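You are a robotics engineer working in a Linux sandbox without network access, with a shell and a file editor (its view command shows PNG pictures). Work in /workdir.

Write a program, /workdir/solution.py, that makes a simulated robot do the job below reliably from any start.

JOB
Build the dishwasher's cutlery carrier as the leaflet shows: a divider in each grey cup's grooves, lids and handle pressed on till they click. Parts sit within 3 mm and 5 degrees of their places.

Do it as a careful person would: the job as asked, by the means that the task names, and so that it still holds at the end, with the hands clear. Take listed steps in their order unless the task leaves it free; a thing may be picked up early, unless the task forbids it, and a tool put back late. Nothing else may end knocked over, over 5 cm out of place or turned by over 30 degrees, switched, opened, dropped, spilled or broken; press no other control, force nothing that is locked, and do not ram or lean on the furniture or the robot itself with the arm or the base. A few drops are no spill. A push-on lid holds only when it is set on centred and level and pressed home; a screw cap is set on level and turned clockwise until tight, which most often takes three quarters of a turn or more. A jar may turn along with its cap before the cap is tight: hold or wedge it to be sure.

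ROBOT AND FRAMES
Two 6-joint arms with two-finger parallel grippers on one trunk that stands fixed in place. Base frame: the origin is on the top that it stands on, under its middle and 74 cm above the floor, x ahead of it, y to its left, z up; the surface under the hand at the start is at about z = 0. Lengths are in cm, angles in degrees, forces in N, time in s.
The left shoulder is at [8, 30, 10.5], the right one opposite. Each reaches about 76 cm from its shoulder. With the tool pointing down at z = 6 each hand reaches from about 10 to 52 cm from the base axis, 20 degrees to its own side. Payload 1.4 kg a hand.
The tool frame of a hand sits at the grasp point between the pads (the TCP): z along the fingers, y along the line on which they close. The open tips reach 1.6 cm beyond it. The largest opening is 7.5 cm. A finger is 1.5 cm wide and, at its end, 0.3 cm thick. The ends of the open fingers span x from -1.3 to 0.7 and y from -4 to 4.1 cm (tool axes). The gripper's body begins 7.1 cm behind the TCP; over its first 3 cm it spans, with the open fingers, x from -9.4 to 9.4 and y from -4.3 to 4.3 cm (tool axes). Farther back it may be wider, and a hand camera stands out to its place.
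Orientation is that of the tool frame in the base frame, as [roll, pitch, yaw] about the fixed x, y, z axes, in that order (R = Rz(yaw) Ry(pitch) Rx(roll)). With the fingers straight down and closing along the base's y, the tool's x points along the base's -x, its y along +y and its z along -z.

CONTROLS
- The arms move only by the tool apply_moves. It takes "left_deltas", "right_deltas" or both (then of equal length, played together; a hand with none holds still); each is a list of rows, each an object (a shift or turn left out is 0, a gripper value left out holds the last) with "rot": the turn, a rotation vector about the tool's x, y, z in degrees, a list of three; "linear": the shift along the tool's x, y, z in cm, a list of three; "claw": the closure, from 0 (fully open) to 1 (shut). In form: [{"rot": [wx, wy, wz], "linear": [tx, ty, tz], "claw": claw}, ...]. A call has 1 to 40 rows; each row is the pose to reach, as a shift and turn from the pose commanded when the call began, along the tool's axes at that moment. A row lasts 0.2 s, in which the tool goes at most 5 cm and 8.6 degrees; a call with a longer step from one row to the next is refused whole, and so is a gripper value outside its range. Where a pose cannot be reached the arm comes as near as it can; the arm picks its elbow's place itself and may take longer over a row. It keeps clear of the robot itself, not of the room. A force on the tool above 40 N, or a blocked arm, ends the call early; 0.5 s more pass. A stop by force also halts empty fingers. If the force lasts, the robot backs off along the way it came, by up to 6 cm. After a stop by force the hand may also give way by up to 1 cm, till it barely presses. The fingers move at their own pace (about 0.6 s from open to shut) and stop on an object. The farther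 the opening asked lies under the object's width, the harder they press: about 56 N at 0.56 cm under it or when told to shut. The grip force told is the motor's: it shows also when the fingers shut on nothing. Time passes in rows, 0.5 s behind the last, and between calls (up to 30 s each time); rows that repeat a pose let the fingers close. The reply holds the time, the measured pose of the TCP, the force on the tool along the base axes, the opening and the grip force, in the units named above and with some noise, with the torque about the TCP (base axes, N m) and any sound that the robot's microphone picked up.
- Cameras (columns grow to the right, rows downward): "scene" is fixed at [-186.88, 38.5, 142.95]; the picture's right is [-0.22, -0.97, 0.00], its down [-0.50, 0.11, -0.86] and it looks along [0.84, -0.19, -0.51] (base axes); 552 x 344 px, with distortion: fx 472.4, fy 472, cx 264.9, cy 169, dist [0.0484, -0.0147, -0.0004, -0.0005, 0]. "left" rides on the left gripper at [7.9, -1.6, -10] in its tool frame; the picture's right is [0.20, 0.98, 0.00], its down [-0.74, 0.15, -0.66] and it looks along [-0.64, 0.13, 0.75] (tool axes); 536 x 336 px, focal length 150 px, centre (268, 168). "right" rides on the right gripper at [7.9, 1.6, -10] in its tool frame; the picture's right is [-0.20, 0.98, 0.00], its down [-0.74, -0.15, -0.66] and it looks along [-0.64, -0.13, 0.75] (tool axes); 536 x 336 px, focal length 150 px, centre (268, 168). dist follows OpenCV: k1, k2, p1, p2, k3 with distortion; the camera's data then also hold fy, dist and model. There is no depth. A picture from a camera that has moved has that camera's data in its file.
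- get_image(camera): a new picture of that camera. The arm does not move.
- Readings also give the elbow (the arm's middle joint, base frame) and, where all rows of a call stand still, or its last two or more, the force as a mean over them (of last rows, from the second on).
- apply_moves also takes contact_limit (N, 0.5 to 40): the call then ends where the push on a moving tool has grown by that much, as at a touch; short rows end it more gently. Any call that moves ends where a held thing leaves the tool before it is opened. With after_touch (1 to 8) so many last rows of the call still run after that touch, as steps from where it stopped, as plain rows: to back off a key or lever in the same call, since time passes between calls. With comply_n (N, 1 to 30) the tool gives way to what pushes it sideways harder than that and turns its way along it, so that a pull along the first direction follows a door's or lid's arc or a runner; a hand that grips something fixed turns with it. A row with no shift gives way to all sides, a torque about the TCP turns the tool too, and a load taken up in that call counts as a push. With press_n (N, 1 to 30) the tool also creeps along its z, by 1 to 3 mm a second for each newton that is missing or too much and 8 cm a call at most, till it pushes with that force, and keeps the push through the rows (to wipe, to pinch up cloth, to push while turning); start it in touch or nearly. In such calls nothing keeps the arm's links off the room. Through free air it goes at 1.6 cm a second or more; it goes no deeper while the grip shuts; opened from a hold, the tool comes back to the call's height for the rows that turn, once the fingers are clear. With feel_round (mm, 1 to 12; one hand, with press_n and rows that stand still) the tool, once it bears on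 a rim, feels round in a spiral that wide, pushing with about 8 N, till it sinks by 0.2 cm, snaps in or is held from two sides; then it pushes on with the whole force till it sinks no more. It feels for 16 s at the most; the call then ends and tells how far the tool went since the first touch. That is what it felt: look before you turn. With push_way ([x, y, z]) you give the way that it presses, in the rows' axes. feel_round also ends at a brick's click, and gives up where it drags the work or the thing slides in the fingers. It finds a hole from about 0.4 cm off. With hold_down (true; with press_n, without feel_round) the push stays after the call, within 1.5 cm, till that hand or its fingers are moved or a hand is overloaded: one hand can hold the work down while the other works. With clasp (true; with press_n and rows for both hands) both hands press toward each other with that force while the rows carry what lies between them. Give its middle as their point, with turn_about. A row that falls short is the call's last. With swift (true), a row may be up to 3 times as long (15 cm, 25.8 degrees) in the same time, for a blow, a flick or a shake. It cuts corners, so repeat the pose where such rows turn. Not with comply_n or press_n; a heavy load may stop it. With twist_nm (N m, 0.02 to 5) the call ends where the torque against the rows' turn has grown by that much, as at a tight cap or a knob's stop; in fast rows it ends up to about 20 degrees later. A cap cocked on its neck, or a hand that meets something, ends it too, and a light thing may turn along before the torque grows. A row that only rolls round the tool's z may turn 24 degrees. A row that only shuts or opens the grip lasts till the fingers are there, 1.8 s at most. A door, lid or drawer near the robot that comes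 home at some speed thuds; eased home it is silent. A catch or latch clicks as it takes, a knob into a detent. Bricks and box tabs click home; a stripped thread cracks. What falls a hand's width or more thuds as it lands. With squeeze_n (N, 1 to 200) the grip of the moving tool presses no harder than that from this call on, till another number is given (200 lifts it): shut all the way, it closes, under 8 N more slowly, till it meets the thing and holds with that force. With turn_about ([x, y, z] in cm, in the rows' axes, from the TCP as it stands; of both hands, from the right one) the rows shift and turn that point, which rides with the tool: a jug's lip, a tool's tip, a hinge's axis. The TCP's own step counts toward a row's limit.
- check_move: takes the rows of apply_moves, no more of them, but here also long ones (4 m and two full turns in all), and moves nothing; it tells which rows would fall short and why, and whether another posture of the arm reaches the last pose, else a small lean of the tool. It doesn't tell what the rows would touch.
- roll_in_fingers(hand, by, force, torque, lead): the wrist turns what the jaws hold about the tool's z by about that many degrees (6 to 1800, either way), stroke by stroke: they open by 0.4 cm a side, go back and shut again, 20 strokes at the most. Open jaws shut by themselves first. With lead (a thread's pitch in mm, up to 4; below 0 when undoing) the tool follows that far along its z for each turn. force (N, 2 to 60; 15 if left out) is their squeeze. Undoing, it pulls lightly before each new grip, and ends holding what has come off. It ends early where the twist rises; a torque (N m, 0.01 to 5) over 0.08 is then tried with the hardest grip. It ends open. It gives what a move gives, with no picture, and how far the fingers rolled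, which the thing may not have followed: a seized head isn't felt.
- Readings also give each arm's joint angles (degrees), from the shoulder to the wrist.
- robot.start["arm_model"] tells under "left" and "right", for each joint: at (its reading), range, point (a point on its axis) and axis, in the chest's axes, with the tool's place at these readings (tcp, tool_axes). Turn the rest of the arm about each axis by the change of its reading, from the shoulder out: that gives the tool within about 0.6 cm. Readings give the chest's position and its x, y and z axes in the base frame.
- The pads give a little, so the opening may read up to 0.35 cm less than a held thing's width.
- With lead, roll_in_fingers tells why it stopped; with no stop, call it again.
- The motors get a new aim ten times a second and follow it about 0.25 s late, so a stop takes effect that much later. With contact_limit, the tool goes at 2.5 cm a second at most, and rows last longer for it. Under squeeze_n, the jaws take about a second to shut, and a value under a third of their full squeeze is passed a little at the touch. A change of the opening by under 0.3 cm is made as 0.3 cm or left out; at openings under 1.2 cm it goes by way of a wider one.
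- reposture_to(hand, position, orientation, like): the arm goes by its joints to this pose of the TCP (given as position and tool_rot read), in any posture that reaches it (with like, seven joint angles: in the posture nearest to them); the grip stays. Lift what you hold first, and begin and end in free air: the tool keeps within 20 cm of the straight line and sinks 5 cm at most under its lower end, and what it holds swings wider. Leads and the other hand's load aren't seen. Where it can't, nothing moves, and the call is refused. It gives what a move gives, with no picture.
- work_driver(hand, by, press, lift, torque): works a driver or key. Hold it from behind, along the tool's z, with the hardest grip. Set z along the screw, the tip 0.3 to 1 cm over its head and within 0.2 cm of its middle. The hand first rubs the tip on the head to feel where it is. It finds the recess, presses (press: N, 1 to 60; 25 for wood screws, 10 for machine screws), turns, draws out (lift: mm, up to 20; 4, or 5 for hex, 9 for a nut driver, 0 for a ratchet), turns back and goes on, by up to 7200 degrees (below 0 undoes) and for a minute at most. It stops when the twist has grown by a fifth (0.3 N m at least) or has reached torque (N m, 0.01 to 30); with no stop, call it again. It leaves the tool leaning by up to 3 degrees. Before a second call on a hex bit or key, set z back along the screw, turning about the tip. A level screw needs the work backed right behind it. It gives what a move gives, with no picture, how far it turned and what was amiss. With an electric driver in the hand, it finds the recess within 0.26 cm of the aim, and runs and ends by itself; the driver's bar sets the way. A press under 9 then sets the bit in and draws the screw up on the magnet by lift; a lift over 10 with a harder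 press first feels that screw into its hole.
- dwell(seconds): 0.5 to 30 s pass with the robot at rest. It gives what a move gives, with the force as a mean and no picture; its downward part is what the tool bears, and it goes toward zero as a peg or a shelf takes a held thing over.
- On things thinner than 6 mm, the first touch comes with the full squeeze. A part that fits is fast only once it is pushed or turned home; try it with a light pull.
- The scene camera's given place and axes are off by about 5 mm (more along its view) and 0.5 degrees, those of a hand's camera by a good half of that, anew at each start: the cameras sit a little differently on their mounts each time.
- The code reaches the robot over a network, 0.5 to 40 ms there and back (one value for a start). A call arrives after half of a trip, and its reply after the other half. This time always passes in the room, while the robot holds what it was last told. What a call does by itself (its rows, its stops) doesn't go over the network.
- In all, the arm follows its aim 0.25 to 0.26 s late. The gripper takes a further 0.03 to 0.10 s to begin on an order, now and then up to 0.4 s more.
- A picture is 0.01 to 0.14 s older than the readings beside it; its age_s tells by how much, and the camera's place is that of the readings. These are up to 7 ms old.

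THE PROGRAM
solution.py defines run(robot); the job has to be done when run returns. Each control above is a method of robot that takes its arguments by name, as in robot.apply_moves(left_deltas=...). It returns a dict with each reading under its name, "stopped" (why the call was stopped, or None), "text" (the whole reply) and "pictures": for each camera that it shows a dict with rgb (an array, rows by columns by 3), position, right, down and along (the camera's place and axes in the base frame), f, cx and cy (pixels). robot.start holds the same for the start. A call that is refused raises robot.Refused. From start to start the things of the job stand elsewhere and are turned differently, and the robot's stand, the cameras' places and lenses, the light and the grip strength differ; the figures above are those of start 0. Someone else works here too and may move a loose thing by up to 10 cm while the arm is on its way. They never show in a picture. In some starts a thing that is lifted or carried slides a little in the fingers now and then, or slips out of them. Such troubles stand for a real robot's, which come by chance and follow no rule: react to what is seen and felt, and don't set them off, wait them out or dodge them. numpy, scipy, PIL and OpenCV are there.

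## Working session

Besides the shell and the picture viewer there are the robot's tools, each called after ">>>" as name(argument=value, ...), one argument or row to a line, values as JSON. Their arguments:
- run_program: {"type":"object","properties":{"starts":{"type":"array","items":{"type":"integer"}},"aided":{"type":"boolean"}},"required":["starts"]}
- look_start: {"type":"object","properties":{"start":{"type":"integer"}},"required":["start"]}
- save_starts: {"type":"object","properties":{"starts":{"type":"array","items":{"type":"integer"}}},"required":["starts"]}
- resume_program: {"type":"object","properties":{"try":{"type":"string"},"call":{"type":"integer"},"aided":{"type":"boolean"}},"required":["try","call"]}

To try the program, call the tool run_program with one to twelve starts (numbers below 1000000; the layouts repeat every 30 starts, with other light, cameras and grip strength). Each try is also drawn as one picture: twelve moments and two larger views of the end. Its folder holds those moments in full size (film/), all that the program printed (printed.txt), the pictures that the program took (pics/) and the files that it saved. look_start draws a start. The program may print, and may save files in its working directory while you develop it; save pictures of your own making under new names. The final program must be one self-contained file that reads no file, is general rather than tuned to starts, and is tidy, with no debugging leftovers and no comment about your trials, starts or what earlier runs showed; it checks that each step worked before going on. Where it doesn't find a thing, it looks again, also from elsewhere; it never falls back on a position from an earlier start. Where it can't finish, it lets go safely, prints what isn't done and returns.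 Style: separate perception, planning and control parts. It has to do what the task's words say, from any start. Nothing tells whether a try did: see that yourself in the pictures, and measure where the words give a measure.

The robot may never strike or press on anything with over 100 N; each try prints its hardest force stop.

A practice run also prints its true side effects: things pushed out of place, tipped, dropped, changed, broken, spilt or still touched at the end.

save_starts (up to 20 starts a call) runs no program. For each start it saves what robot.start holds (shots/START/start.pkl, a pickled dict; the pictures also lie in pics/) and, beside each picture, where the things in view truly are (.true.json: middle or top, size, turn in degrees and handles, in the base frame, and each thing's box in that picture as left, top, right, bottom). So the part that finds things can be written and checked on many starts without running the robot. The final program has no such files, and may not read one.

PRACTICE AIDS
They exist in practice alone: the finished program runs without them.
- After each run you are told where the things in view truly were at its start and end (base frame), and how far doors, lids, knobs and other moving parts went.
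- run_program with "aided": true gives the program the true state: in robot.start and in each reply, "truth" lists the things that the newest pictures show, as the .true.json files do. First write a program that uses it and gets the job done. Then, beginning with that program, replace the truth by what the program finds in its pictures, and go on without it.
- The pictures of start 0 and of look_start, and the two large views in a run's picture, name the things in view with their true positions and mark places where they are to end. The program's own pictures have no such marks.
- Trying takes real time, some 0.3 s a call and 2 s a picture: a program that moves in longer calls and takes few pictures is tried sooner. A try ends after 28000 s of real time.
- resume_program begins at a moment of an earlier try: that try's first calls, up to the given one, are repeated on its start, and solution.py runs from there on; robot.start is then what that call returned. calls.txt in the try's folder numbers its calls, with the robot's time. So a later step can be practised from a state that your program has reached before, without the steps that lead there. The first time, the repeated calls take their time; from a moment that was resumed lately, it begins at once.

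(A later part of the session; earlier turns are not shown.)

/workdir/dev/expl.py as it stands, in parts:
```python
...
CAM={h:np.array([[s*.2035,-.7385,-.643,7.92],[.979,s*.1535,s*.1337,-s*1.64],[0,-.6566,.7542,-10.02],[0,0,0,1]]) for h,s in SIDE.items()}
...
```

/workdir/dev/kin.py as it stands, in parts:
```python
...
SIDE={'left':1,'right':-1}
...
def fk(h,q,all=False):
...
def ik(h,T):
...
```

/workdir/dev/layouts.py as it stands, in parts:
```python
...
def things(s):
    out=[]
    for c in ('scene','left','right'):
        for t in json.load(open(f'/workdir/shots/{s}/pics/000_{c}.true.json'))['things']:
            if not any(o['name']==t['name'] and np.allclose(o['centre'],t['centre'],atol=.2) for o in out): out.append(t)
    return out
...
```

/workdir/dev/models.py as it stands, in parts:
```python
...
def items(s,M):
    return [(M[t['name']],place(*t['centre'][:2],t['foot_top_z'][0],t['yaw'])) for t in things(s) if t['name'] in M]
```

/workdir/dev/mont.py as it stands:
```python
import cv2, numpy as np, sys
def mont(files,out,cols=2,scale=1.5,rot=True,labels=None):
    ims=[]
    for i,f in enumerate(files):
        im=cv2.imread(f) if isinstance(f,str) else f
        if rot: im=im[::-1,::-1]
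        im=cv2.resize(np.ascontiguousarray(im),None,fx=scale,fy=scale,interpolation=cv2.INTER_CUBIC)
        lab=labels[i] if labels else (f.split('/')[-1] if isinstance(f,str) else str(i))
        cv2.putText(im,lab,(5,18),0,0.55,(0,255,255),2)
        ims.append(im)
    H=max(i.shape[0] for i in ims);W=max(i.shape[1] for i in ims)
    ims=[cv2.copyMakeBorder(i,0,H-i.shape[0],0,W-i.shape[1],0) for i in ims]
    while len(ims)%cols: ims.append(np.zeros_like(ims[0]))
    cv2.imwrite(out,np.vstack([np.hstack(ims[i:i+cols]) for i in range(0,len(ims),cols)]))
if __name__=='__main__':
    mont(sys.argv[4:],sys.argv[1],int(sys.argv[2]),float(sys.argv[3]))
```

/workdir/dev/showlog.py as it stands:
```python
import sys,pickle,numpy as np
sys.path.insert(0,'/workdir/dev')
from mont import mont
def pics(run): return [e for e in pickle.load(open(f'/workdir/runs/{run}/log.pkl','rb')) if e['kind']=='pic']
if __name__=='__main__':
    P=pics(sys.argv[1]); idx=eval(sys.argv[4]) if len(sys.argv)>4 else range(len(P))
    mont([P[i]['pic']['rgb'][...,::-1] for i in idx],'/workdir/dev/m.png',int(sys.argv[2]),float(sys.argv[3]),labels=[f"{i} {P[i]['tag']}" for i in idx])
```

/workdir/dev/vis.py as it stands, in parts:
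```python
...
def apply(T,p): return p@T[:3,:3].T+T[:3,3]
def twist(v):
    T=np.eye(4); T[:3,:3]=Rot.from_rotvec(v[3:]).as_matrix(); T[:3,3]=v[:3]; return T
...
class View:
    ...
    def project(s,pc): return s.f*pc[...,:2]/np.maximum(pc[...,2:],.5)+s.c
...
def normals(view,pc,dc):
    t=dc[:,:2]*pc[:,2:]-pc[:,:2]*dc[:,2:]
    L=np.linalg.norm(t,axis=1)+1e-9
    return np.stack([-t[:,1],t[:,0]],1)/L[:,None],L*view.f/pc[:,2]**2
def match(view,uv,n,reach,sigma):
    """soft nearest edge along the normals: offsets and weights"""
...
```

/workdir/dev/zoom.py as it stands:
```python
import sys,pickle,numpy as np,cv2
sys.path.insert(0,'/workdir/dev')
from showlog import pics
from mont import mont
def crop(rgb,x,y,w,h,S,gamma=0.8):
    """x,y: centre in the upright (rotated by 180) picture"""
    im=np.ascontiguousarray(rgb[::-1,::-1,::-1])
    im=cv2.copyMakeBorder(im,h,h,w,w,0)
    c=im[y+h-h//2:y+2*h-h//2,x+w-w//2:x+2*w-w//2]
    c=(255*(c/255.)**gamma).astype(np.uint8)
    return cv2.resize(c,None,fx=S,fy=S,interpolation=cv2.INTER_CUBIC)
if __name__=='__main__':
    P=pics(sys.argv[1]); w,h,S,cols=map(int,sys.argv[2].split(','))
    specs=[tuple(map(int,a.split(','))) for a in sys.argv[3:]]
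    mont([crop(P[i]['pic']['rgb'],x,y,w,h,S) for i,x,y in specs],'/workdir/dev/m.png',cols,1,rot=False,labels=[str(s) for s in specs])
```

```bash
cd /workdir/dev; cat > stiff.py <<'E'
import pickle,numpy as np
from kin import *
np.set_printoptions(precision=2,suppress=True,linewidth=220)
def jac(h,q):
    Fs=fk(h,q,True); s=SIDE[h]; p=Fs[6][:3,3]
    ax=[-s*Fs[0][:3,2],Fs[1][:3,1],Fs[2][:3,1],Fs[3][:3,1],s*Fs[4][:3,2],-s*Fs[5][:3,0]]
    return np.array([np.r_[np.cross(a,p-F[:3,3])/100,a] for a,F in zip(ax,Fs)]).T
for run in ('006_start20','006_start16'):
    L=pickle.load(open(f'/workdir/runs/{run}/log.pkl','rb'))
    R=[]
    for e in L:
        if e['kind']!='move' or e['h']!='right': continue
        r=e['rep'];q=np.delete(r['right_joint angles'],2); qc=ik('right',e['cmd'])
        tau=jac('right',q).T@np.r_[r['right_wrist_force'],r['right_wrist_torque']]
        R.append(np.r_[qc-q,tau])
    R=np.array(R); print(R[14:34])
    X=R[14:38]
    print([np.polyfit(np.radians(X[:,j]),X[:,6+j],1)[0].round(1) for j in range(6)],[np.corrcoef(X[:,j],X[:,6+j])[0,1].round(2) for j in range(6)])
print(L[3]['rep']['text'])
E
python3 stiff.py
```

```text
[[ 0.38 -0.36  0.2  -0.23  0.17  0.11 -0.33 -0.04 -0.38 -0.3   0.17 -0.05]
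 [ 0.18  0.04 -0.2   0.17  0.07  0.01 -0.07  0.06 -0.33 -0.37  0.03 -0.02]
 [ 0.08  0.24  0.    0.07  0.17  0.11 -0.19 -0.16 -0.63 -0.46  0.06 -0.06]
 [ 0.18  0.34 -0.3   0.37  0.37  0.31 -0.4  -0.06  0.    0.03  0.24 -0.06]
 [ 0.28  0.34 -0.3   0.37  0.47  0.21 -0.11  0.21  0.28  0.12  0.02 -0.  ]
 [ 0.08  0.24 -0.1   0.17  0.37  0.31  0.12 -0.06  0.11  0.12 -0.08  0.03]
 [-0.02  0.04 -0.3  -0.03  0.07  0.01  0.03 -0.11 -0.37 -0.27 -0.05 -0.01]
 [-0.12 -0.26 -0.5  -0.23 -0.03 -0.19  0.17  0.15  0.35  0.21 -0.07  0.04]
 [-0.22 -0.06 -0.4  -0.03 -0.33 -0.49 -0.13 -0.01  0.04  0.05  0.08 -0.  ]
 [-0.02 -0.26 -0.4  -0.13 -0.03 -0.09 -0.03  0.42  0.76  0.39  0.04  0.05]
 [-0.12 -0.26 -0.6  -0.03 -0.23 -0.29 -0.08  0.04  0.08  0.06  0.06 -0.  ]
 [-0.12 -0.36 -0.2  -0.13 -0.03  0.01  0.01 -0.08 -0.45 -0.33 -0.01 -0.01]
 [-0.32 -0.16 -0.5   0.17 -0.33 -0.39  0.23 -0.03  0.14  0.16 -0.14  0.03]
 [-0.32 -0.26 -0.3  -0.13 -0.03 -0.09  0.04  0.32  0.57  0.29  0.01 -0.01]
 [-0.02  0.04  0.    0.07  0.27  0.21  0.04  0.14 -0.09 -0.2  -0.05 -0.  ]
 [ 0.08  0.24  0.2   0.07  0.27  0.01  0.01 -0.19 -0.27 -0.09 -0.   -0.01]
 [-0.02  0.24 -0.1   0.27  0.27  0.31 -0.15  0.    0.13  0.12  0.07 -0.01]
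 [-0.02  0.14  0.2   0.37  0.07  0.11  0.32 -0.2  -0.09  0.04 -0.16  0.02]
 [ 0.17 -0.12  0.36 -0.44  0.58  0.3   0.21 -0.02  0.09  0.1  -0.1   0.05]
 [ 0.28 -0.16 -0.1   0.07  0.17  0.21  0.09  0.31  0.79  0.48 -0.02  0.06]]
[np.float64(-17.1), np.float64(-19.1), np.float64(-27.7), np.float64(-8.3), np.float64(1.3), np.float64(-1.5)] [np.float64(-0.32), np.float64(-0.44), np.float64(-0.32), np.float64(-0.12), np.float64(0.05), np.float64(-0.16)]
[[ 0.08 -0.46  0.5  -0.53 -0.43 -0.19  0.21 -0.06 -0.14 -0.07 -0.1   0.03]
 [ 0.18  0.04  0.    0.07 -0.13  0.01 -0.14 -0.42 -0.87 -0.45  0.02 -0.06]
 [ 0.28  0.04  0.2   0.17  0.17  0.11  0.08 -0.06  0.08  0.12 -0.08  0.06]
 [ 0.38 -0.06  0.4   0.07  0.47  0.41 -0.22  0.07 -0.08 -0.12  0.17 -0.05]
 [ 0.08  0.14  0.3   0.27  0.17  0.41 -0.14  0.14  0.47  0.32  0.08  0.02]
 [ 0.28  0.34  0.2   0.27  0.47  0.21 -0.08 -0.37 -0.34  0.04  0.03 -0.  ]
 [ 0.08 -0.16  0.   -0.23  0.27  0.01  0.09  0.22  0.42  0.16 -0.04  0.01]
 [-0.02 -0.46  0.   -0.33 -0.03 -0.09  0.15  0.51  0.65  0.16 -0.06  0.03]
 [ 0.08 -0.46 -0.1  -0.03 -0.13 -0.19  0.29  0.34  0.39  0.09 -0.16  0.05]
 [-0.22 -0.66  0.3  -0.33 -0.33 -0.09 -0.09  0.32  0.81  0.49  0.1   0.05]
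 [-0.42 -0.76  0.4  -0.43 -0.63 -0.39 -0.11  0.28  0.38  0.12  0.07 -0.  ]
 [-0.22 -0.46  0.1  -0.13 -0.33 -0.49 -0.12  0.22 -0.11 -0.25  0.06 -0.06]
 [-0.32 -0.66  0.   -0.33 -0.33 -0.19 -0.1   0.22  0.14 -0.04  0.05 -0.02]
 [-0.42 -0.26 -0.1   0.07 -0.53 -0.49  0.08  0.17  0.8   0.62 -0.01  0.04]
 [-0.02  0.04  0.2   0.37 -0.13 -0.19 -0.03  0.1   0.21  0.1   0.04 -0.  ]
 [ 0.28 -0.06  0.1   0.27  0.17  0.01 -0.35 -0.14 -0.37 -0.23  0.21 -0.03]
 [ 0.28  0.14  0.    0.27  0.27  0.21 -0.04 -0.44 -0.45 -0.03  0.   -0.04]
 [ 0.28  0.14 -0.1   0.27  0.47  0.51  0.14 -0.24  0.1   0.27 -0.08  0.01]
 [ 0.17  0.08  0.16 -0.14  0.38  0.2  -0.16 -0.31 -0.43 -0.16  0.06 -0.03]
 [-0.12 -0.26  0.    0.17 -0.13  0.01 -0.23  0.15  0.56  0.39  0.15 -0.03]]
[np.float64(-2.2), np.float64(-29.8), np.float64(-12.4), np.float64(2.9), np.float64(1.0), np.float64(-1.2)] [np.float64(-0.06), np.float64(-0.66), np.float64(-0.09), np.float64(0.05), np.float64(0.06), np.float64(-0.16)]
t: 4.6
left_position: [39.98, 29.85, 21.95]
left_tool_rot: [-179.8, 29.8, 179.9]
left_wrist_force: [0.2, 0.0, 0.5]
left_wrist_torque: [-0.02, 0.03, -0.02]
left_grip_width: 7.49
left_finger_force: 0.0
left_joint angles: [0.2, 0.0, 0.0, 85.1, 65.2, 89.9, 0.1]
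left_elbow: [7.99, 30.01, 36.9]
right_position: [39.92, -15.09, 18.17]
right_tool_rot: [-179.8, 15.2, -160.1]
right_wrist_force: [-2.3, -0.5, -1.9]
right_wrist_torque: [-0.06, 0.0, -0.01]
right_grip_width: 7.49
right_finger_force: 0.1
right_joint angles: [23.9, 19.5, 0.0, 67.9, 77.5, 91.2, 3.8]
right_elbow: [15.89, -25.59, 35.4]
right joints allow a turn about the tool's z of: [120.0, -120.0]
chest position: [-0.0, 0.0, 10.5]
chest axes: [[1.0, 0.0, 0.0], [0.0, 1.0, 0.0], [0.0, 0.0, 1.0]]
```

```bash
cd /workdir/dev; python3 zoom.py 005_start0 260,230,4,2 24,268,115 26,268,115 27,268,115 28,268,115; cp m.png m1.png; python3 zoom.py 006_start20 260,200,3,3 22,200,130 23,200,130 24,200,130 25,200,130; python3 - <<'E'
from showlog import pics
for i,e in enumerate(pics('005_start0')):
    if 24<=i<=28: print(i,e['rep']['right_grip_width'])
print([ (i,e['tag']) for i,e in enumerate(pics('006_start20'))])
E
```

```text
24 7.5
25 5.6
26 3.81
27 1.9
28 0.0
[(0, 'cal'), (1, 'cal'), (2, 'cal'), (3, 'cal'), (4, 'cal'), (5, 'cal'), (6, 'cal'), (7, 'cal'), (8, 'cal'), (9, 'cal'), (10, 'cal'), (11, 'cal'), (12, 'cal'), (13, 'step'), (14, 'step'), (15, 'step'), (16, 'step'), (17, 'step'), (18, 'step'), (19, 'step'), (20, 'dither'), (21, 'dither'), (22, 'dither'), (23, 'hand'), (24, 'hand'), (25, 'hand'), (26, 'cal'), (27, 'cal'), (28, 'cal'), (29, 'cal'), (30, 'cal'), (31, 'cal'), (32, 'cal'), (33, 'cal'), (34, 'cal'), (35, 'cal'), (36, 'cal'), (37, 'cal'), (38, 'cal')]
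```

View /workdir/dev/m1.png

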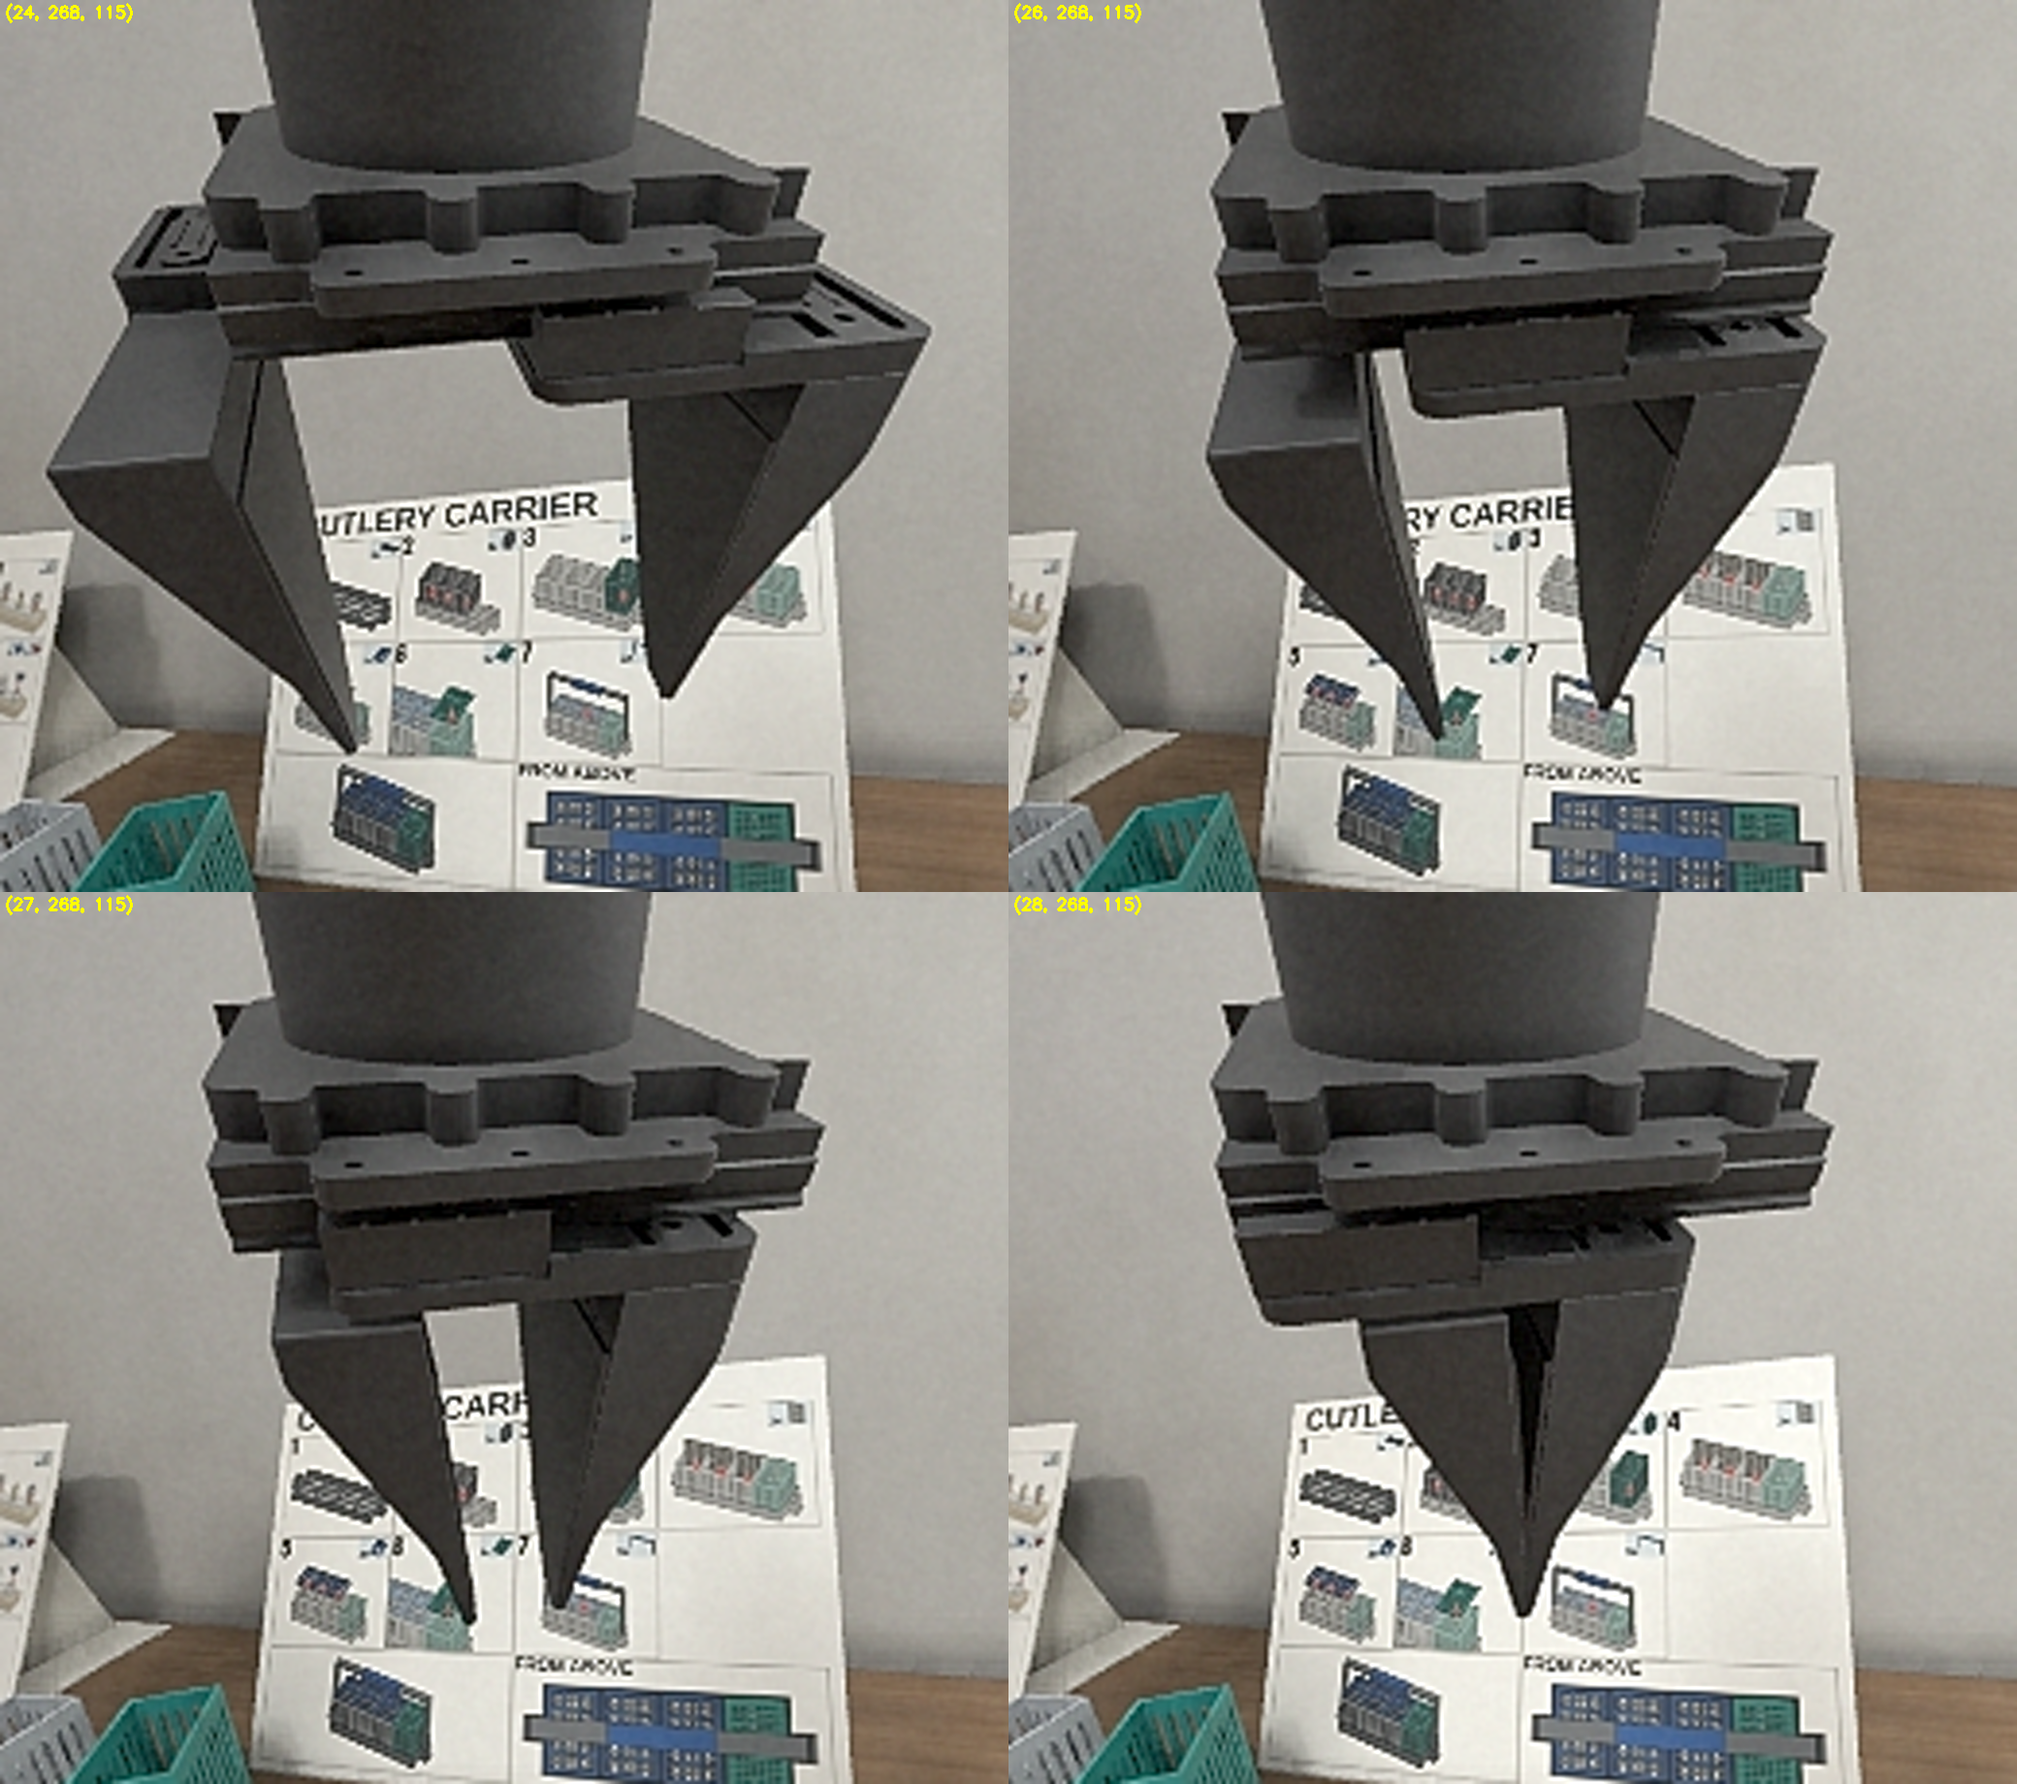

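View /workdir/dev/m.png

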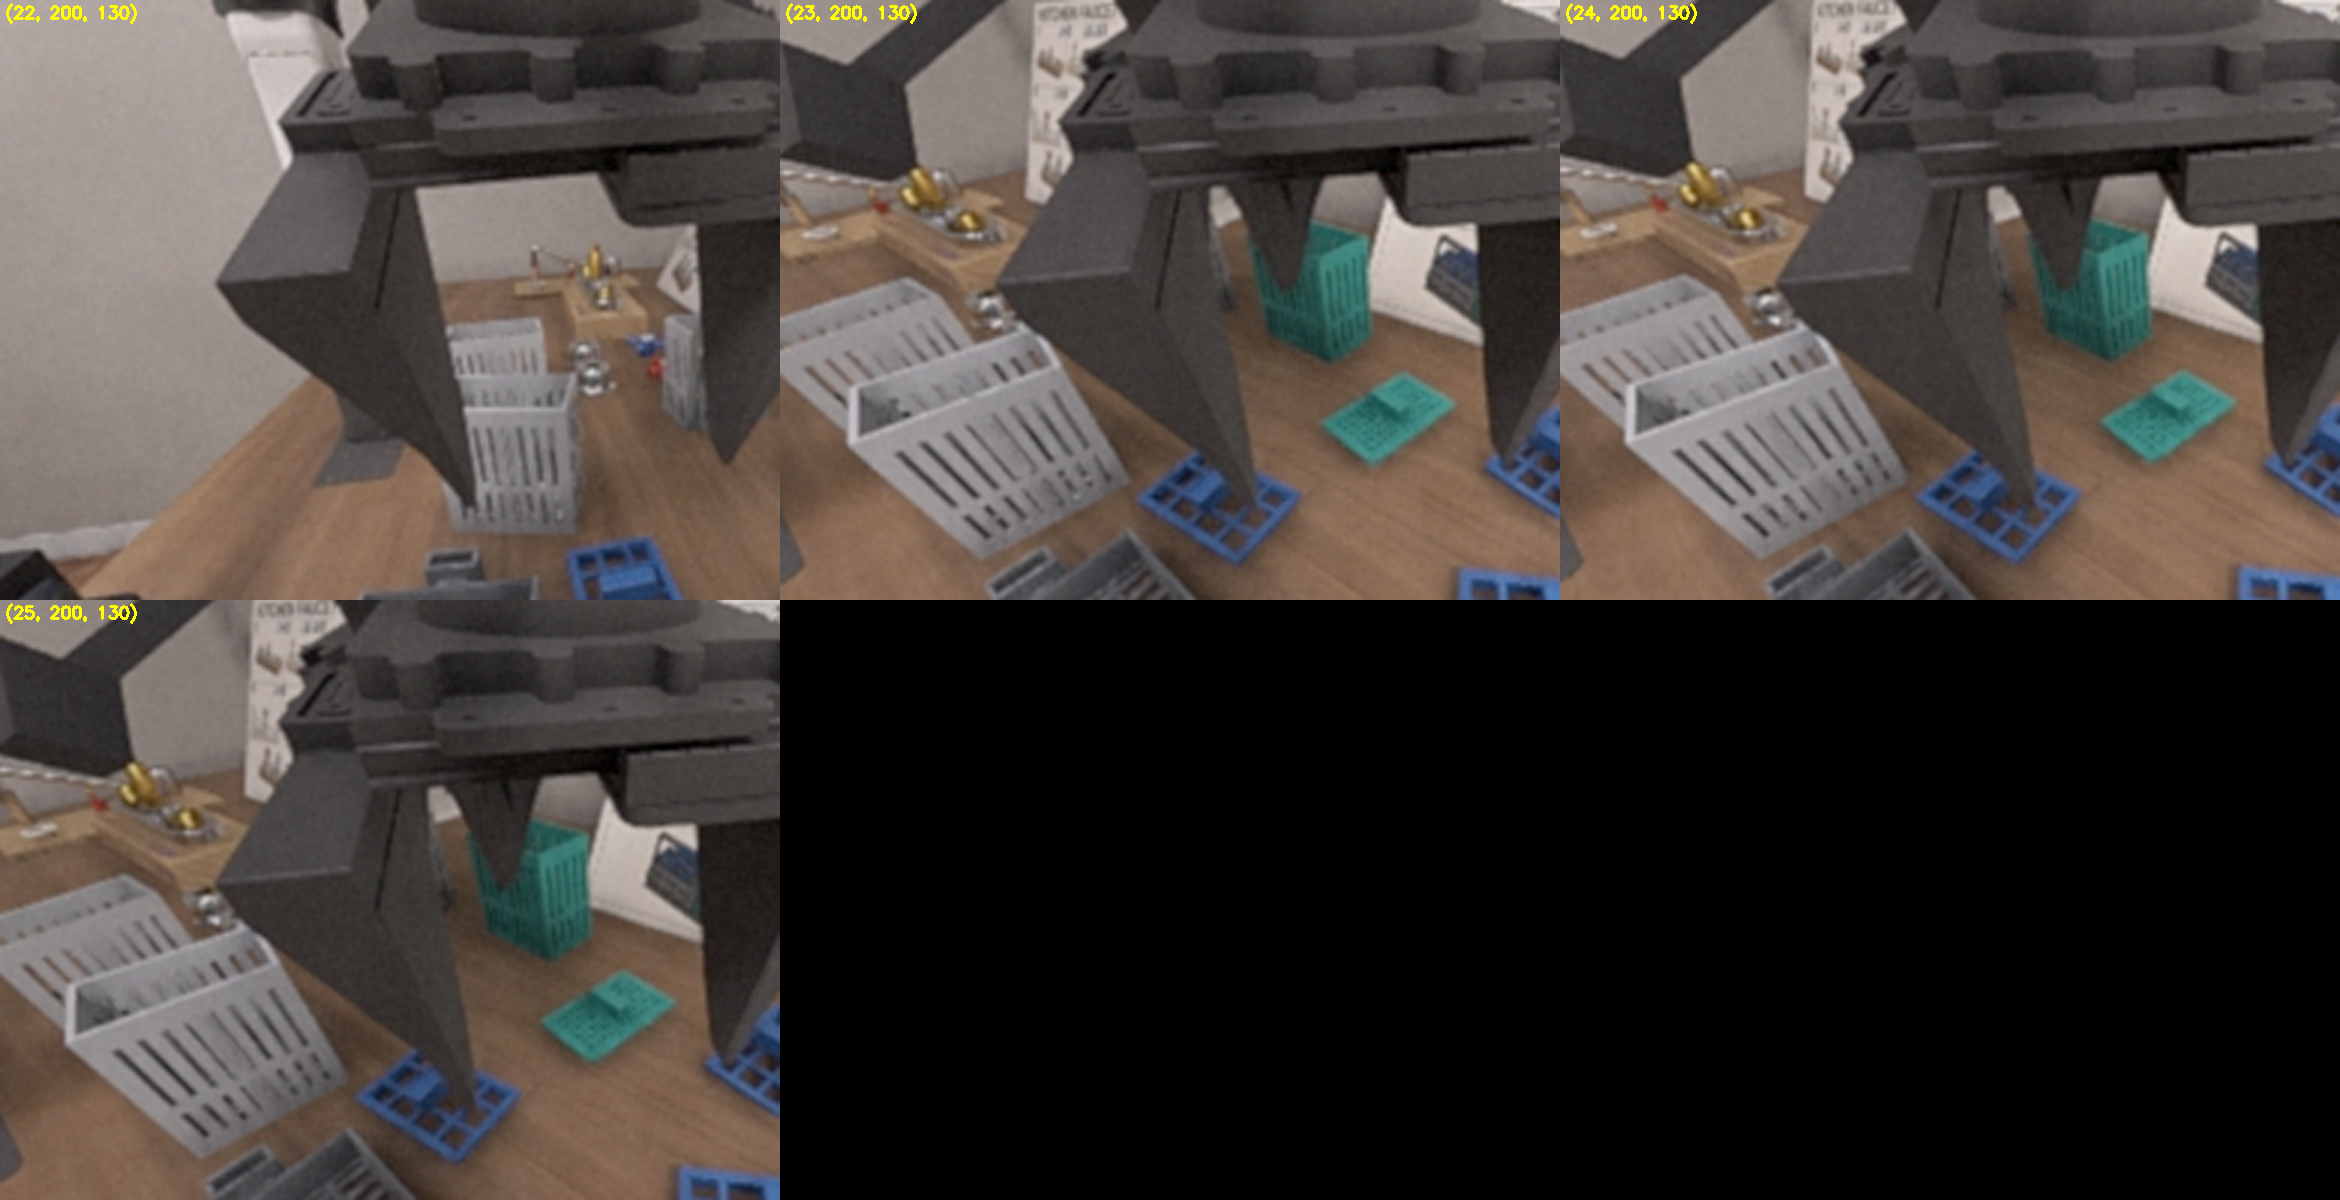

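```bash
cd /workdir/dev; cat > fing.py <<'E'
import pickle,numpy as np,cv2
from vis import *
from expl import CAM
from showlog import pics
from scipy.optimize import least_squares
np.set_printoptions(precision=2,suppress=True,linewidth=220)
for h in CAM: CAM[h][:3,:3]=Rot.from_matrix(CAM[h][:3,:3]).as_matrix()
C=CAM['right']
def ray(X,Y):
    u,v=536-(138+X/3.93),336-Y/3.93
    return C[:3,:3]@[(u-268)/150.4,(v-168)/150.4,1]
def tri(obs,s):
    A=np.zeros((3,3));b=np.zeros(3)
    for w,X,Y in obs:
        d=ray(X,Y);d/=np.linalg.norm(d);M=np.eye(3)-np.outer(d,d);A+=M;b+=M@(C[:3,3]-[0,s*w/2,0])
    return np.linalg.solve(A,b)
for n,s,o in [('A',1,[(7.5,49,481),(3.81,1222-1022,461),(1.9,276,452),(0,1378-1022,441)]),('B',1,[(7.5,78,525),(3.81,1238-1022,506),(1.9,287,496),(0,1388-1022,490)]),
 ('C',1,[(7.5,297,700),(3.81,1414-1022,686),(1.9,446,682),(0,1518-1022,672)]),('tip',1,[(7.5,357,763),(3.81,1460-1022,749),(1.9,478,742),(0,1542-1022,735)]),
 ('Ai',1,[(7.5,215,463),(3.81,1380-1022,448),(0,1528-1022,432)]),('baseL',1,[(7.5,134,320),(3.81,1250-1022,360)]),
 ('base',-1,[(7.5,942,335),(3.81,1848-1022,341),(1.9,767,345),(0,1717-1022,350)]),('B',-1,[(7.5,878,462),(3.81,1802-1022,470),(1.9,727,475),(0,1692-1022,478)]),
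 ('C',-1,[(7.5,722,642),(3.81,1662-1022,650),(1.9,603,655),(0,1574-1022,662)]),('tip',-1,[(7.5,679,707),(3.81,1627-1022,718),(1.9,570,724),(0,1548-1022,733)]),
 ('tipback',-1,[(7.5,658,676),(3.81,1614-1022,692),(1.9,554,700)]),('car',-1,[(7.5,545,408),(3.81,1440-1022,422),(1.9,355,432),(0,1288-1022,437)]),('car2',-1,[(7.5,912,382),(3.81,1835-1022,388),(1.9,756,394),(0,1708-1022,398)])]:
    print(n,s,tri(o,s))
E
python3 fing.py
```

```text
A 1 [ 0.4   2.19 -6.01]
B 1 [ 0.41  2.22 -5.34]
C 1 [ 0.65  0.46 -1.25]
tip 1 [ 0.36 -0.13  1.56]
Ai 1 [ 0.53  0.19 -6.03]
baseL 1 [-4.78  2.42 -5.64]
base -1 [ 0.3  -2.49 -6.76]
B -1 [ 0.19 -2.61 -4.71]
C -1 [ 0.24 -0.89 -0.66]
tip -1 [ 0.39 -0.32  1.46]
tipback -1 [-0.73 -0.32  1.8 ]
car -1 [ 0.07  3.22 -6.06]
car2 -1 [ 0.05 -2.7  -5.97]
```

```bash
cd /workdir/dev; cat >> fing.py <<'E'
def on(X,Y,axis,val):
    d=ray(X,Y); return C[:3,3]+d*(val-C[axis,3])/d[axis]
segs=[[on(134,320,1,6.17),on(49,481,1,5.94)],[on(82,528,0,.4),on(290,693,0,.45)],[on(302,705,0,.45),on(353,760,0,.4)],[on(288,372,1,3.55),on(356,720,1,3.55)],
 [on(935,348,0,.3),on(880,458,0,.3)],[on(872,468,0,.3),on(730,630,0,.3)],[on(720,644,0,.3),on(682,703,0,.35)],[on(638,412,1,-3.95),on(657,670,1,-3.95)],
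 [on(295,361,2,-6.8),on(510,343,2,-6.8)],[on(560,411,0,.1),on(632,407,0,.1)],[on(257,0,0,-4.4),on(274,100,0,-4.4)],[on(660,0,0,-4.4),on(646,105,0,-4.4)]]
segs=np.array(segs); print(segs.reshape(-1,6))
views=[]
for s in range(30):
    st=pickle.load(open(f'/workdir/shots/{s}/start.pkl','rb'))
    for h in ('right','left'):
        p=dict(st['pictures'][h])
        if h=='left': p['rgb']=np.ascontiguousarray(p['rgb'][:,::-1])
        p.update(right=[1,0,0],down=[0,1,0],along=[0,0,1]); views.append(View(p))
K=10;f=(np.arange(K)+.5)/K
W0=inv(C); Ms=[np.eye(4) for v in views]
prior=np.diag(1/np.r_[.17,.17,.17,np.radians([.2]*3)]**2)
for outer in range(5):
    P=(segs[:,None,0]*(1-f[:,None])+segs[:,None,1]*f[:,None]).reshape(-1,3); D=np.repeat(segs[:,1]-segs[:,0],K,0)
    RR=[];WW=[];X=[]
    for k,v in enumerate(views):
        x=np.zeros(6)
        for sg in (5,4,3,2,1.5,1,1):
            W=twist(x)@W0; pc=apply(W,P); n,L=normals(v,pc,D@W[:3,:3].T); r,w=match(v,v.project(pc),n,np.ceil(2.5*sg),sg); J=jac(v,pc,n); w=w/(1.5*sg)**2
            x+=np.linalg.solve(J.T@(J*w[:,None])+prior,J.T@(w*r)-prior@x)
        RR.append(r);WW.append(w*2.25);X.append(x)
    RR,WW,X=map(np.array,(RR,WW,X))
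    print('mean',X.mean(0)[:3],np.degrees(X.mean(0)[3:]),'sd',X.std(0)[:3],np.degrees(X.std(0)[3:]),'rms',np.sqrt((WW*RR**2).sum()/WW.sum()),WW.mean(),WW.mean(1).min())
    Wm=twist(X.mean(0))@W0; pc=apply(Wm,P); n,L=normals(v,pc,D@Wm[:3,:3].T)
    for i in range(len(segs)):
        sl=slice(i*K,i*K+K); m=(RR[:,sl]*WW[:,sl]).sum(0)/WW[:,sl].sum(0); c=np.polyfit(f,m,1)
        for e in (0,1):
            q=apply(Wm,segs[i,e]); q[:2]+=n[i*K]*np.polyval(c,e)*q[2]/150.4; segs[i,e]=apply(C,q)
print(np.round(segs.reshape(-1,6),2).tolist()); print(WW.reshape(60,-1,K).mean((0,2))); print(X[:8])
E
python3 fing.py | tail -42
```

```text
A 1 [ 0.4   2.19 -6.01]
B 1 [ 0.41  2.22 -5.34]
C 1 [ 0.65  0.46 -1.25]
tip 1 [ 0.36 -0.13  1.56]
Ai 1 [ 0.53  0.19 -6.03]
baseL 1 [-4.78  2.42 -5.64]
base -1 [ 0.3  -2.49 -6.76]
B -1 [ 0.19 -2.61 -4.71]
C -1 [ 0.24 -0.89 -0.66]
tip -1 [ 0.39 -0.32  1.46]
tipback -1 [-0.73 -0.32  1.8 ]
car -1 [ 0.07  3.22 -6.06]
car2 -1 [ 0.05 -2.7  -5.97]
[[-5.57  6.17 -5.78  0.38  5.94 -5.94]
 [ 0.4   5.91 -5.24  0.45  4.29 -1.31]
 [ 0.45  4.18 -0.91  0.4   3.66  1.34]
 [-4.91  3.55 -4.86 -0.66  3.55  1.3 ]
 [ 0.3  -6.24 -6.52  0.3  -6.27 -4.77]
 [ 0.3  -6.21 -4.59  0.3  -4.71 -0.95]
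 [ 0.3  -4.6  -0.53  0.35 -4.15  1.42]
 [-4.52 -3.95 -3.48 -0.78 -3.95  1.44]
 [-0.41  2.76 -6.8  -0.41 -0.08 -6.8 ]
 [ 0.1  -0.69 -6.04  0.1  -1.77 -5.99]
 [-4.4   2.55 -9.86 -4.4   2.62 -8.88]
 [-4.4  -3.16 -9.84 -4.4  -3.15 -8.71]]
mean [ 0.09 -0.12 -0.3 ] [ 0.06  0.01 -0.03] sd [0.14 0.13 0.19] [0.06 0.07 0.09] rms 0.5453116926245543 0.6385961615038271 0.26534200513872475
mean [ 0.05 -0.02 -0.12] [0.   0.02 0.  ] sd [0.13 0.14 0.25] [0.06 0.06 0.09] rms 0.44411578336249913 0.7452387997076486 0.3330564047741275
mean [ 0.    0.03 -0.05] [0.   0.01 0.01] sd [0.13 0.16 0.24] [0.06 0.06 0.09] rms 0.42954164633299635 0.7588280807914718 0.4094009077911667
mean [-0.    0.01 -0.02] [0.   0.01 0.  ] sd [0.13 0.16 0.24] [0.06 0.06 0.09] rms 0.42442371801294115 0.7621818811361913 0.4536683038120638
mean [-0.    0.01 -0.01] [0. 0. 0.] sd [0.13 0.16 0.25] [0.06 0.06 0.09] rms 0.4202935450942752 0.76677779755338 0.42407598452106665
[[-5.2, 6.43, -6.1, 0.73, 6.22, -6.27], [0.8, 6.17, -5.54, 0.83, 4.52, -1.64], [0.83, 4.4, -1.23, 0.83, 3.98, 1.07], [-4.53, 3.81, -5.17, -0.26, 3.65, 0.97], [0.69, -6.02, -6.82, 0.67, -6.03, -5.08], [0.69, -5.98, -4.89, 0.68, -4.48, -1.25], [0.7, -4.38, -0.83, 0.76, -3.95, 1.13], [-4.14, -3.68, -3.78, -0.4, -3.63, 1.14], [-0.02, 2.99, -7.1, -0.04, 0.16, -7.12], [0.48, -0.46, -6.35, 0.46, -1.54, -6.32], [-4.02, 2.76, -10.17, -4.02, 2.83, -9.19], [-4.05, -2.87, -10.15, -4.03, -2.91, -9.01]]
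[0.53 0.75 0.84 0.79 0.81 0.81 0.85 0.76 0.73 0.76 0.75 0.82]
[[-0.16  0.09  0.48 -0.   -0.    0.  ]
 [ 0.21 -0.08 -0.33  0.    0.   -0.  ]
 [-0.18  0.02 -0.22 -0.    0.    0.  ]
 [-0.16 -0.05  0.02  0.    0.    0.  ]
 [-0.17  0.16  0.29  0.   -0.    0.  ]
 [-0.09 -0.21 -0.44  0.   -0.   -0.  ]
 [ 0.07 -0.14 -0.02 -0.    0.    0.  ]
 [ 0.23  0.07  0.19  0.    0.    0.  ]]
```

```bash
cd /workdir/dev; python3 - <<'E'
from layouts import things
import pickle
from showlog import pics
seen={}
for s in range(30):
    T=things(s)
    print(s,[(t['name'][:9],t['centre'][:2],t['yaw']) for t in T if t['name'] not in ('cutlery cup','small-parts cup','slotted lid','mesh lid','divider','carrier frame','divider stand','handle stand','hot handle','dome nut','cold handle')][:4])
for run in ('005_start0','006_start20','006_start4','006_start16','006_start14'):
    D={}
    for e in pics(run):
        for t in e['truth'] or []: D.setdefault(t['name'],t)
    print(run); 
    for n,t in D.items():
        if 'leaf' in n or 'stand' in n or run=='005_start0': print('   ',n,t['centre'],t['size'],t['yaw'],t.get('tilt'),t['foot_top_z'])
E
```

```text
0 [('carrier h', [30.7, -42.8], -4.0)]
1 [('carrier h', [27.5, -36.3], 2.0), ('bell cove', [29.9, 45.0], -90.0)]
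2 [('carrier h', [29.4, -44.6], -2.0), ('bell cove', [29.9, 35.0], -90.0)]
3 [('carrier h', [35.3, -44.2], 1.0), ('bell cove', [29.9, 35.0], -90.0)]
4 [('carrier h', [37.6, -32.2], 23.0)]
5 [('carrier h', [33.3, -44.5], -9.0), ('bell cove', [29.9, 35.0], -90.0)]
6 [('carrier h', [43.9, -49.7], 8.0)]
7 [('carrier h', [28.1, -52.7], 7.0), ('filter ho', [20.4, -72.0], -90.0)]
8 [('carrier h', [31.9, -52.2], -2.0), ('filter ho', [15.4, -72.0], -90.0)]
9 [('carrier h', [30.3, -46.6], 0.0), ('filter ho', [10.4, -67.0], -90.0)]
10 [('carrier h', [33.5, -65.2], 4.0), ('bell cove', [29.9, 23.5], -90.0)]
11 [('carrier h', [33.9, -41.6], 0.0), ('bell cove', [29.9, 35.0], -90.0)]
12 [('carrier h', [31.2, -62.3], -3.0), ('bell cove', [29.9, 23.5], -90.0)]
13 [('carrier h', [29.3, -34.0], 4.0), ('bell cove', [29.9, 45.0], -90.0), ('bonnet nu', [22.4, 45.0], -90.0)]
14 [('carrier h', [33.3, -45.1], 3.0), ('bell cove', [29.9, 35.0], -90.0)]
15 [('carrier h', [38.1, -49.8], -6.0), ('filter ho', [15.4, -67.0], -90.0), ('filter ho', [25.4, -67.0], -90.0)]
16 [('carrier h', [29.4, -39.3], -1.0)]
17 [('carrier h', [34.7, -44.9], -6.0), ('bell cove', [29.9, 35.0], -90.0)]
18 [('carrier h', [27.0, -33.0], 10.0)]
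19 [('carrier h', [28.0, -54.2], -7.0)]
20 [('carrier h', [39.9, -43.0], -4.0), ('bell cove', [29.9, 35.0], -90.0)]
21 [('carrier h', [35.9, -52.6], 5.0), ('filter ho', [15.4, -72.0], -90.0)]
22 [('carrier h', [39.6, -63.7], -10.0), ('bell cove', [29.9, 23.5], -90.0)]
23 [('carrier h', [35.6, -33.7], 5.0)]
24 [('carrier h', [23.3, -63.8], 4.0), ('bell cove', [29.9, 23.5], -90.0)]
25 [('carrier h', [28.7, -53.2], -1.0)]
26 [('carrier h', [35.2, -64.9], -8.0), ('bell cove', [29.9, 23.5], -90.0)]
27 [('carrier h', [26.7, -50.0], -4.0)]
28 [('carrier h', [35.3, -54.1], 4.0), ('filter ho', [15.4, -72.0], -90.0)]
29 [('carrier h', [32.3, -53.7], -6.0), ('filter ho', [15.4, -72.0], -90.0)]
005_start0
    carrier frame [20.3, -8.7, 1.8] [29.6, 9.7, 3.6] -86.0 0 [0.0, 3.6]
    cutlery cup [7.6, 9.5, 5.0] [5.8, 9.0, 10.0] -107.0 0 [0.0, 10.0]
    divider [34.6, -32.6, 5.7] [5.1, 0.3, 8.9] 1.0 0 [1.2, 10.1]
    small-parts cup [38.3, 12.2, 5.0] [5.8, 9.0, 10.0] 118.0 0 [0.0, 10.0]
    slotted lid [32.6, -23.2, 1.3] [5.8, 9.0, 2.6] -93.0 0 [0.0, 2.6]
    mesh lid [35.9, 2.7, 1.3] [5.8, 9.0, 2.6] -87.0 0 [0.0, 2.6]
    carrier handle [30.7, -42.8, 10.1] [28.1, 2.4, 17.8] -4.0 0 [1.2, 19.0]
    divider stand [34.6, -32.6, 1.5] [23.0, 6.0, 3.0] 1.0 0 [0.0, 3.0]
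    hot handle [33.9, 34.0, 1.3] [6.0, 6.0, 2.6] -70.0 0 [0.0, 2.6]
    bell cover [24.9, 35.0, 1.4] [5.1, 5.1, 2.8] -90.0 0 [0.0, 2.8]
    bonnet nut [17.4, 35.0, 0.8] [3.4, 3.4, 1.6] -90.0 0 [0.0, 1.6]
    dome nut [41.4, 39.0, 1.1] [3.9, 3.9, 2.2] -90.0 0 [0.0, 2.2]
    handle stand [30.7, -42.8, 1.7] [30.0, 6.0, 3.4] -4.0 0 [0.0, 3.4]
    carrier leaflet [57.1, -5.8, 13.3] [42.0, 19.3, 26.5] -86.0 0 [0.0, 26.5]
    cold handle [33.9, 44.0, 1.3] [6.0, 6.0, 2.6] -35.0 0 [0.0, 2.6]
006_start20
    divider stand [29.8, -29.2, 1.5] [23.0, 6.0, 3.0] 3.0 0 [0.0, 3.0]
    carrier leaflet [62.8, -10.0, 13.3] [42.0, 19.3, 26.5] -90.0 0 [0.0, 26.5]
    handle stand [39.9, -43.0, 1.7] [30.0, 6.0, 3.4] -4.0 0 [0.0, 3.4]
006_start4
    divider stand [33.6, -21.3, 1.5] [23.0, 6.0, 3.0] 13.0 0 [0.0, 3.0]
    handle stand [37.3, -31.6, 1.7] [30.0, 6.0, 3.4] 23.0 0 [0.0, 3.4]
    carrier leaflet [59.3, -2.5, 13.3] [42.0, 19.3, 26.5] -93.0 0 [0.0, 26.5]
006_start16
    carrier leaflet [57.2, -4.8, 13.3] [42.0, 19.3, 26.5] -89.0 0 [0.0, 26.5]
    divider stand [30.8, -30.1, 1.5] [23.0, 6.0, 3.0] 7.0 0 [0.0, 3.0]
    handle stand [29.4, -39.3, 1.7] [30.0, 6.0, 3.4] -1.0 0 [0.0, 3.4]
006_start14
    carrier leaflet [60.0, -1.8, 13.3] [42.0, 19.3, 26.5] -89.0 0 [0.0, 26.5]
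    divider stand [36.3, -34.4, 1.5] [23.0, 6.0, 3.0] 2.0 0 [0.0, 3.0]
    handle stand [33.3, -45.1, 1.7] [30.0, 6.0, 3.4] 3.0 0 [0.0, 3.4]
```

```bash
cd /workdir/dev; python3 zoom.py 005_start0 200,150,5,2 20,200,130 20,290,130 18,400,180 21,260,200 23,290,240 22,250,260
```

```text
(no output)
```

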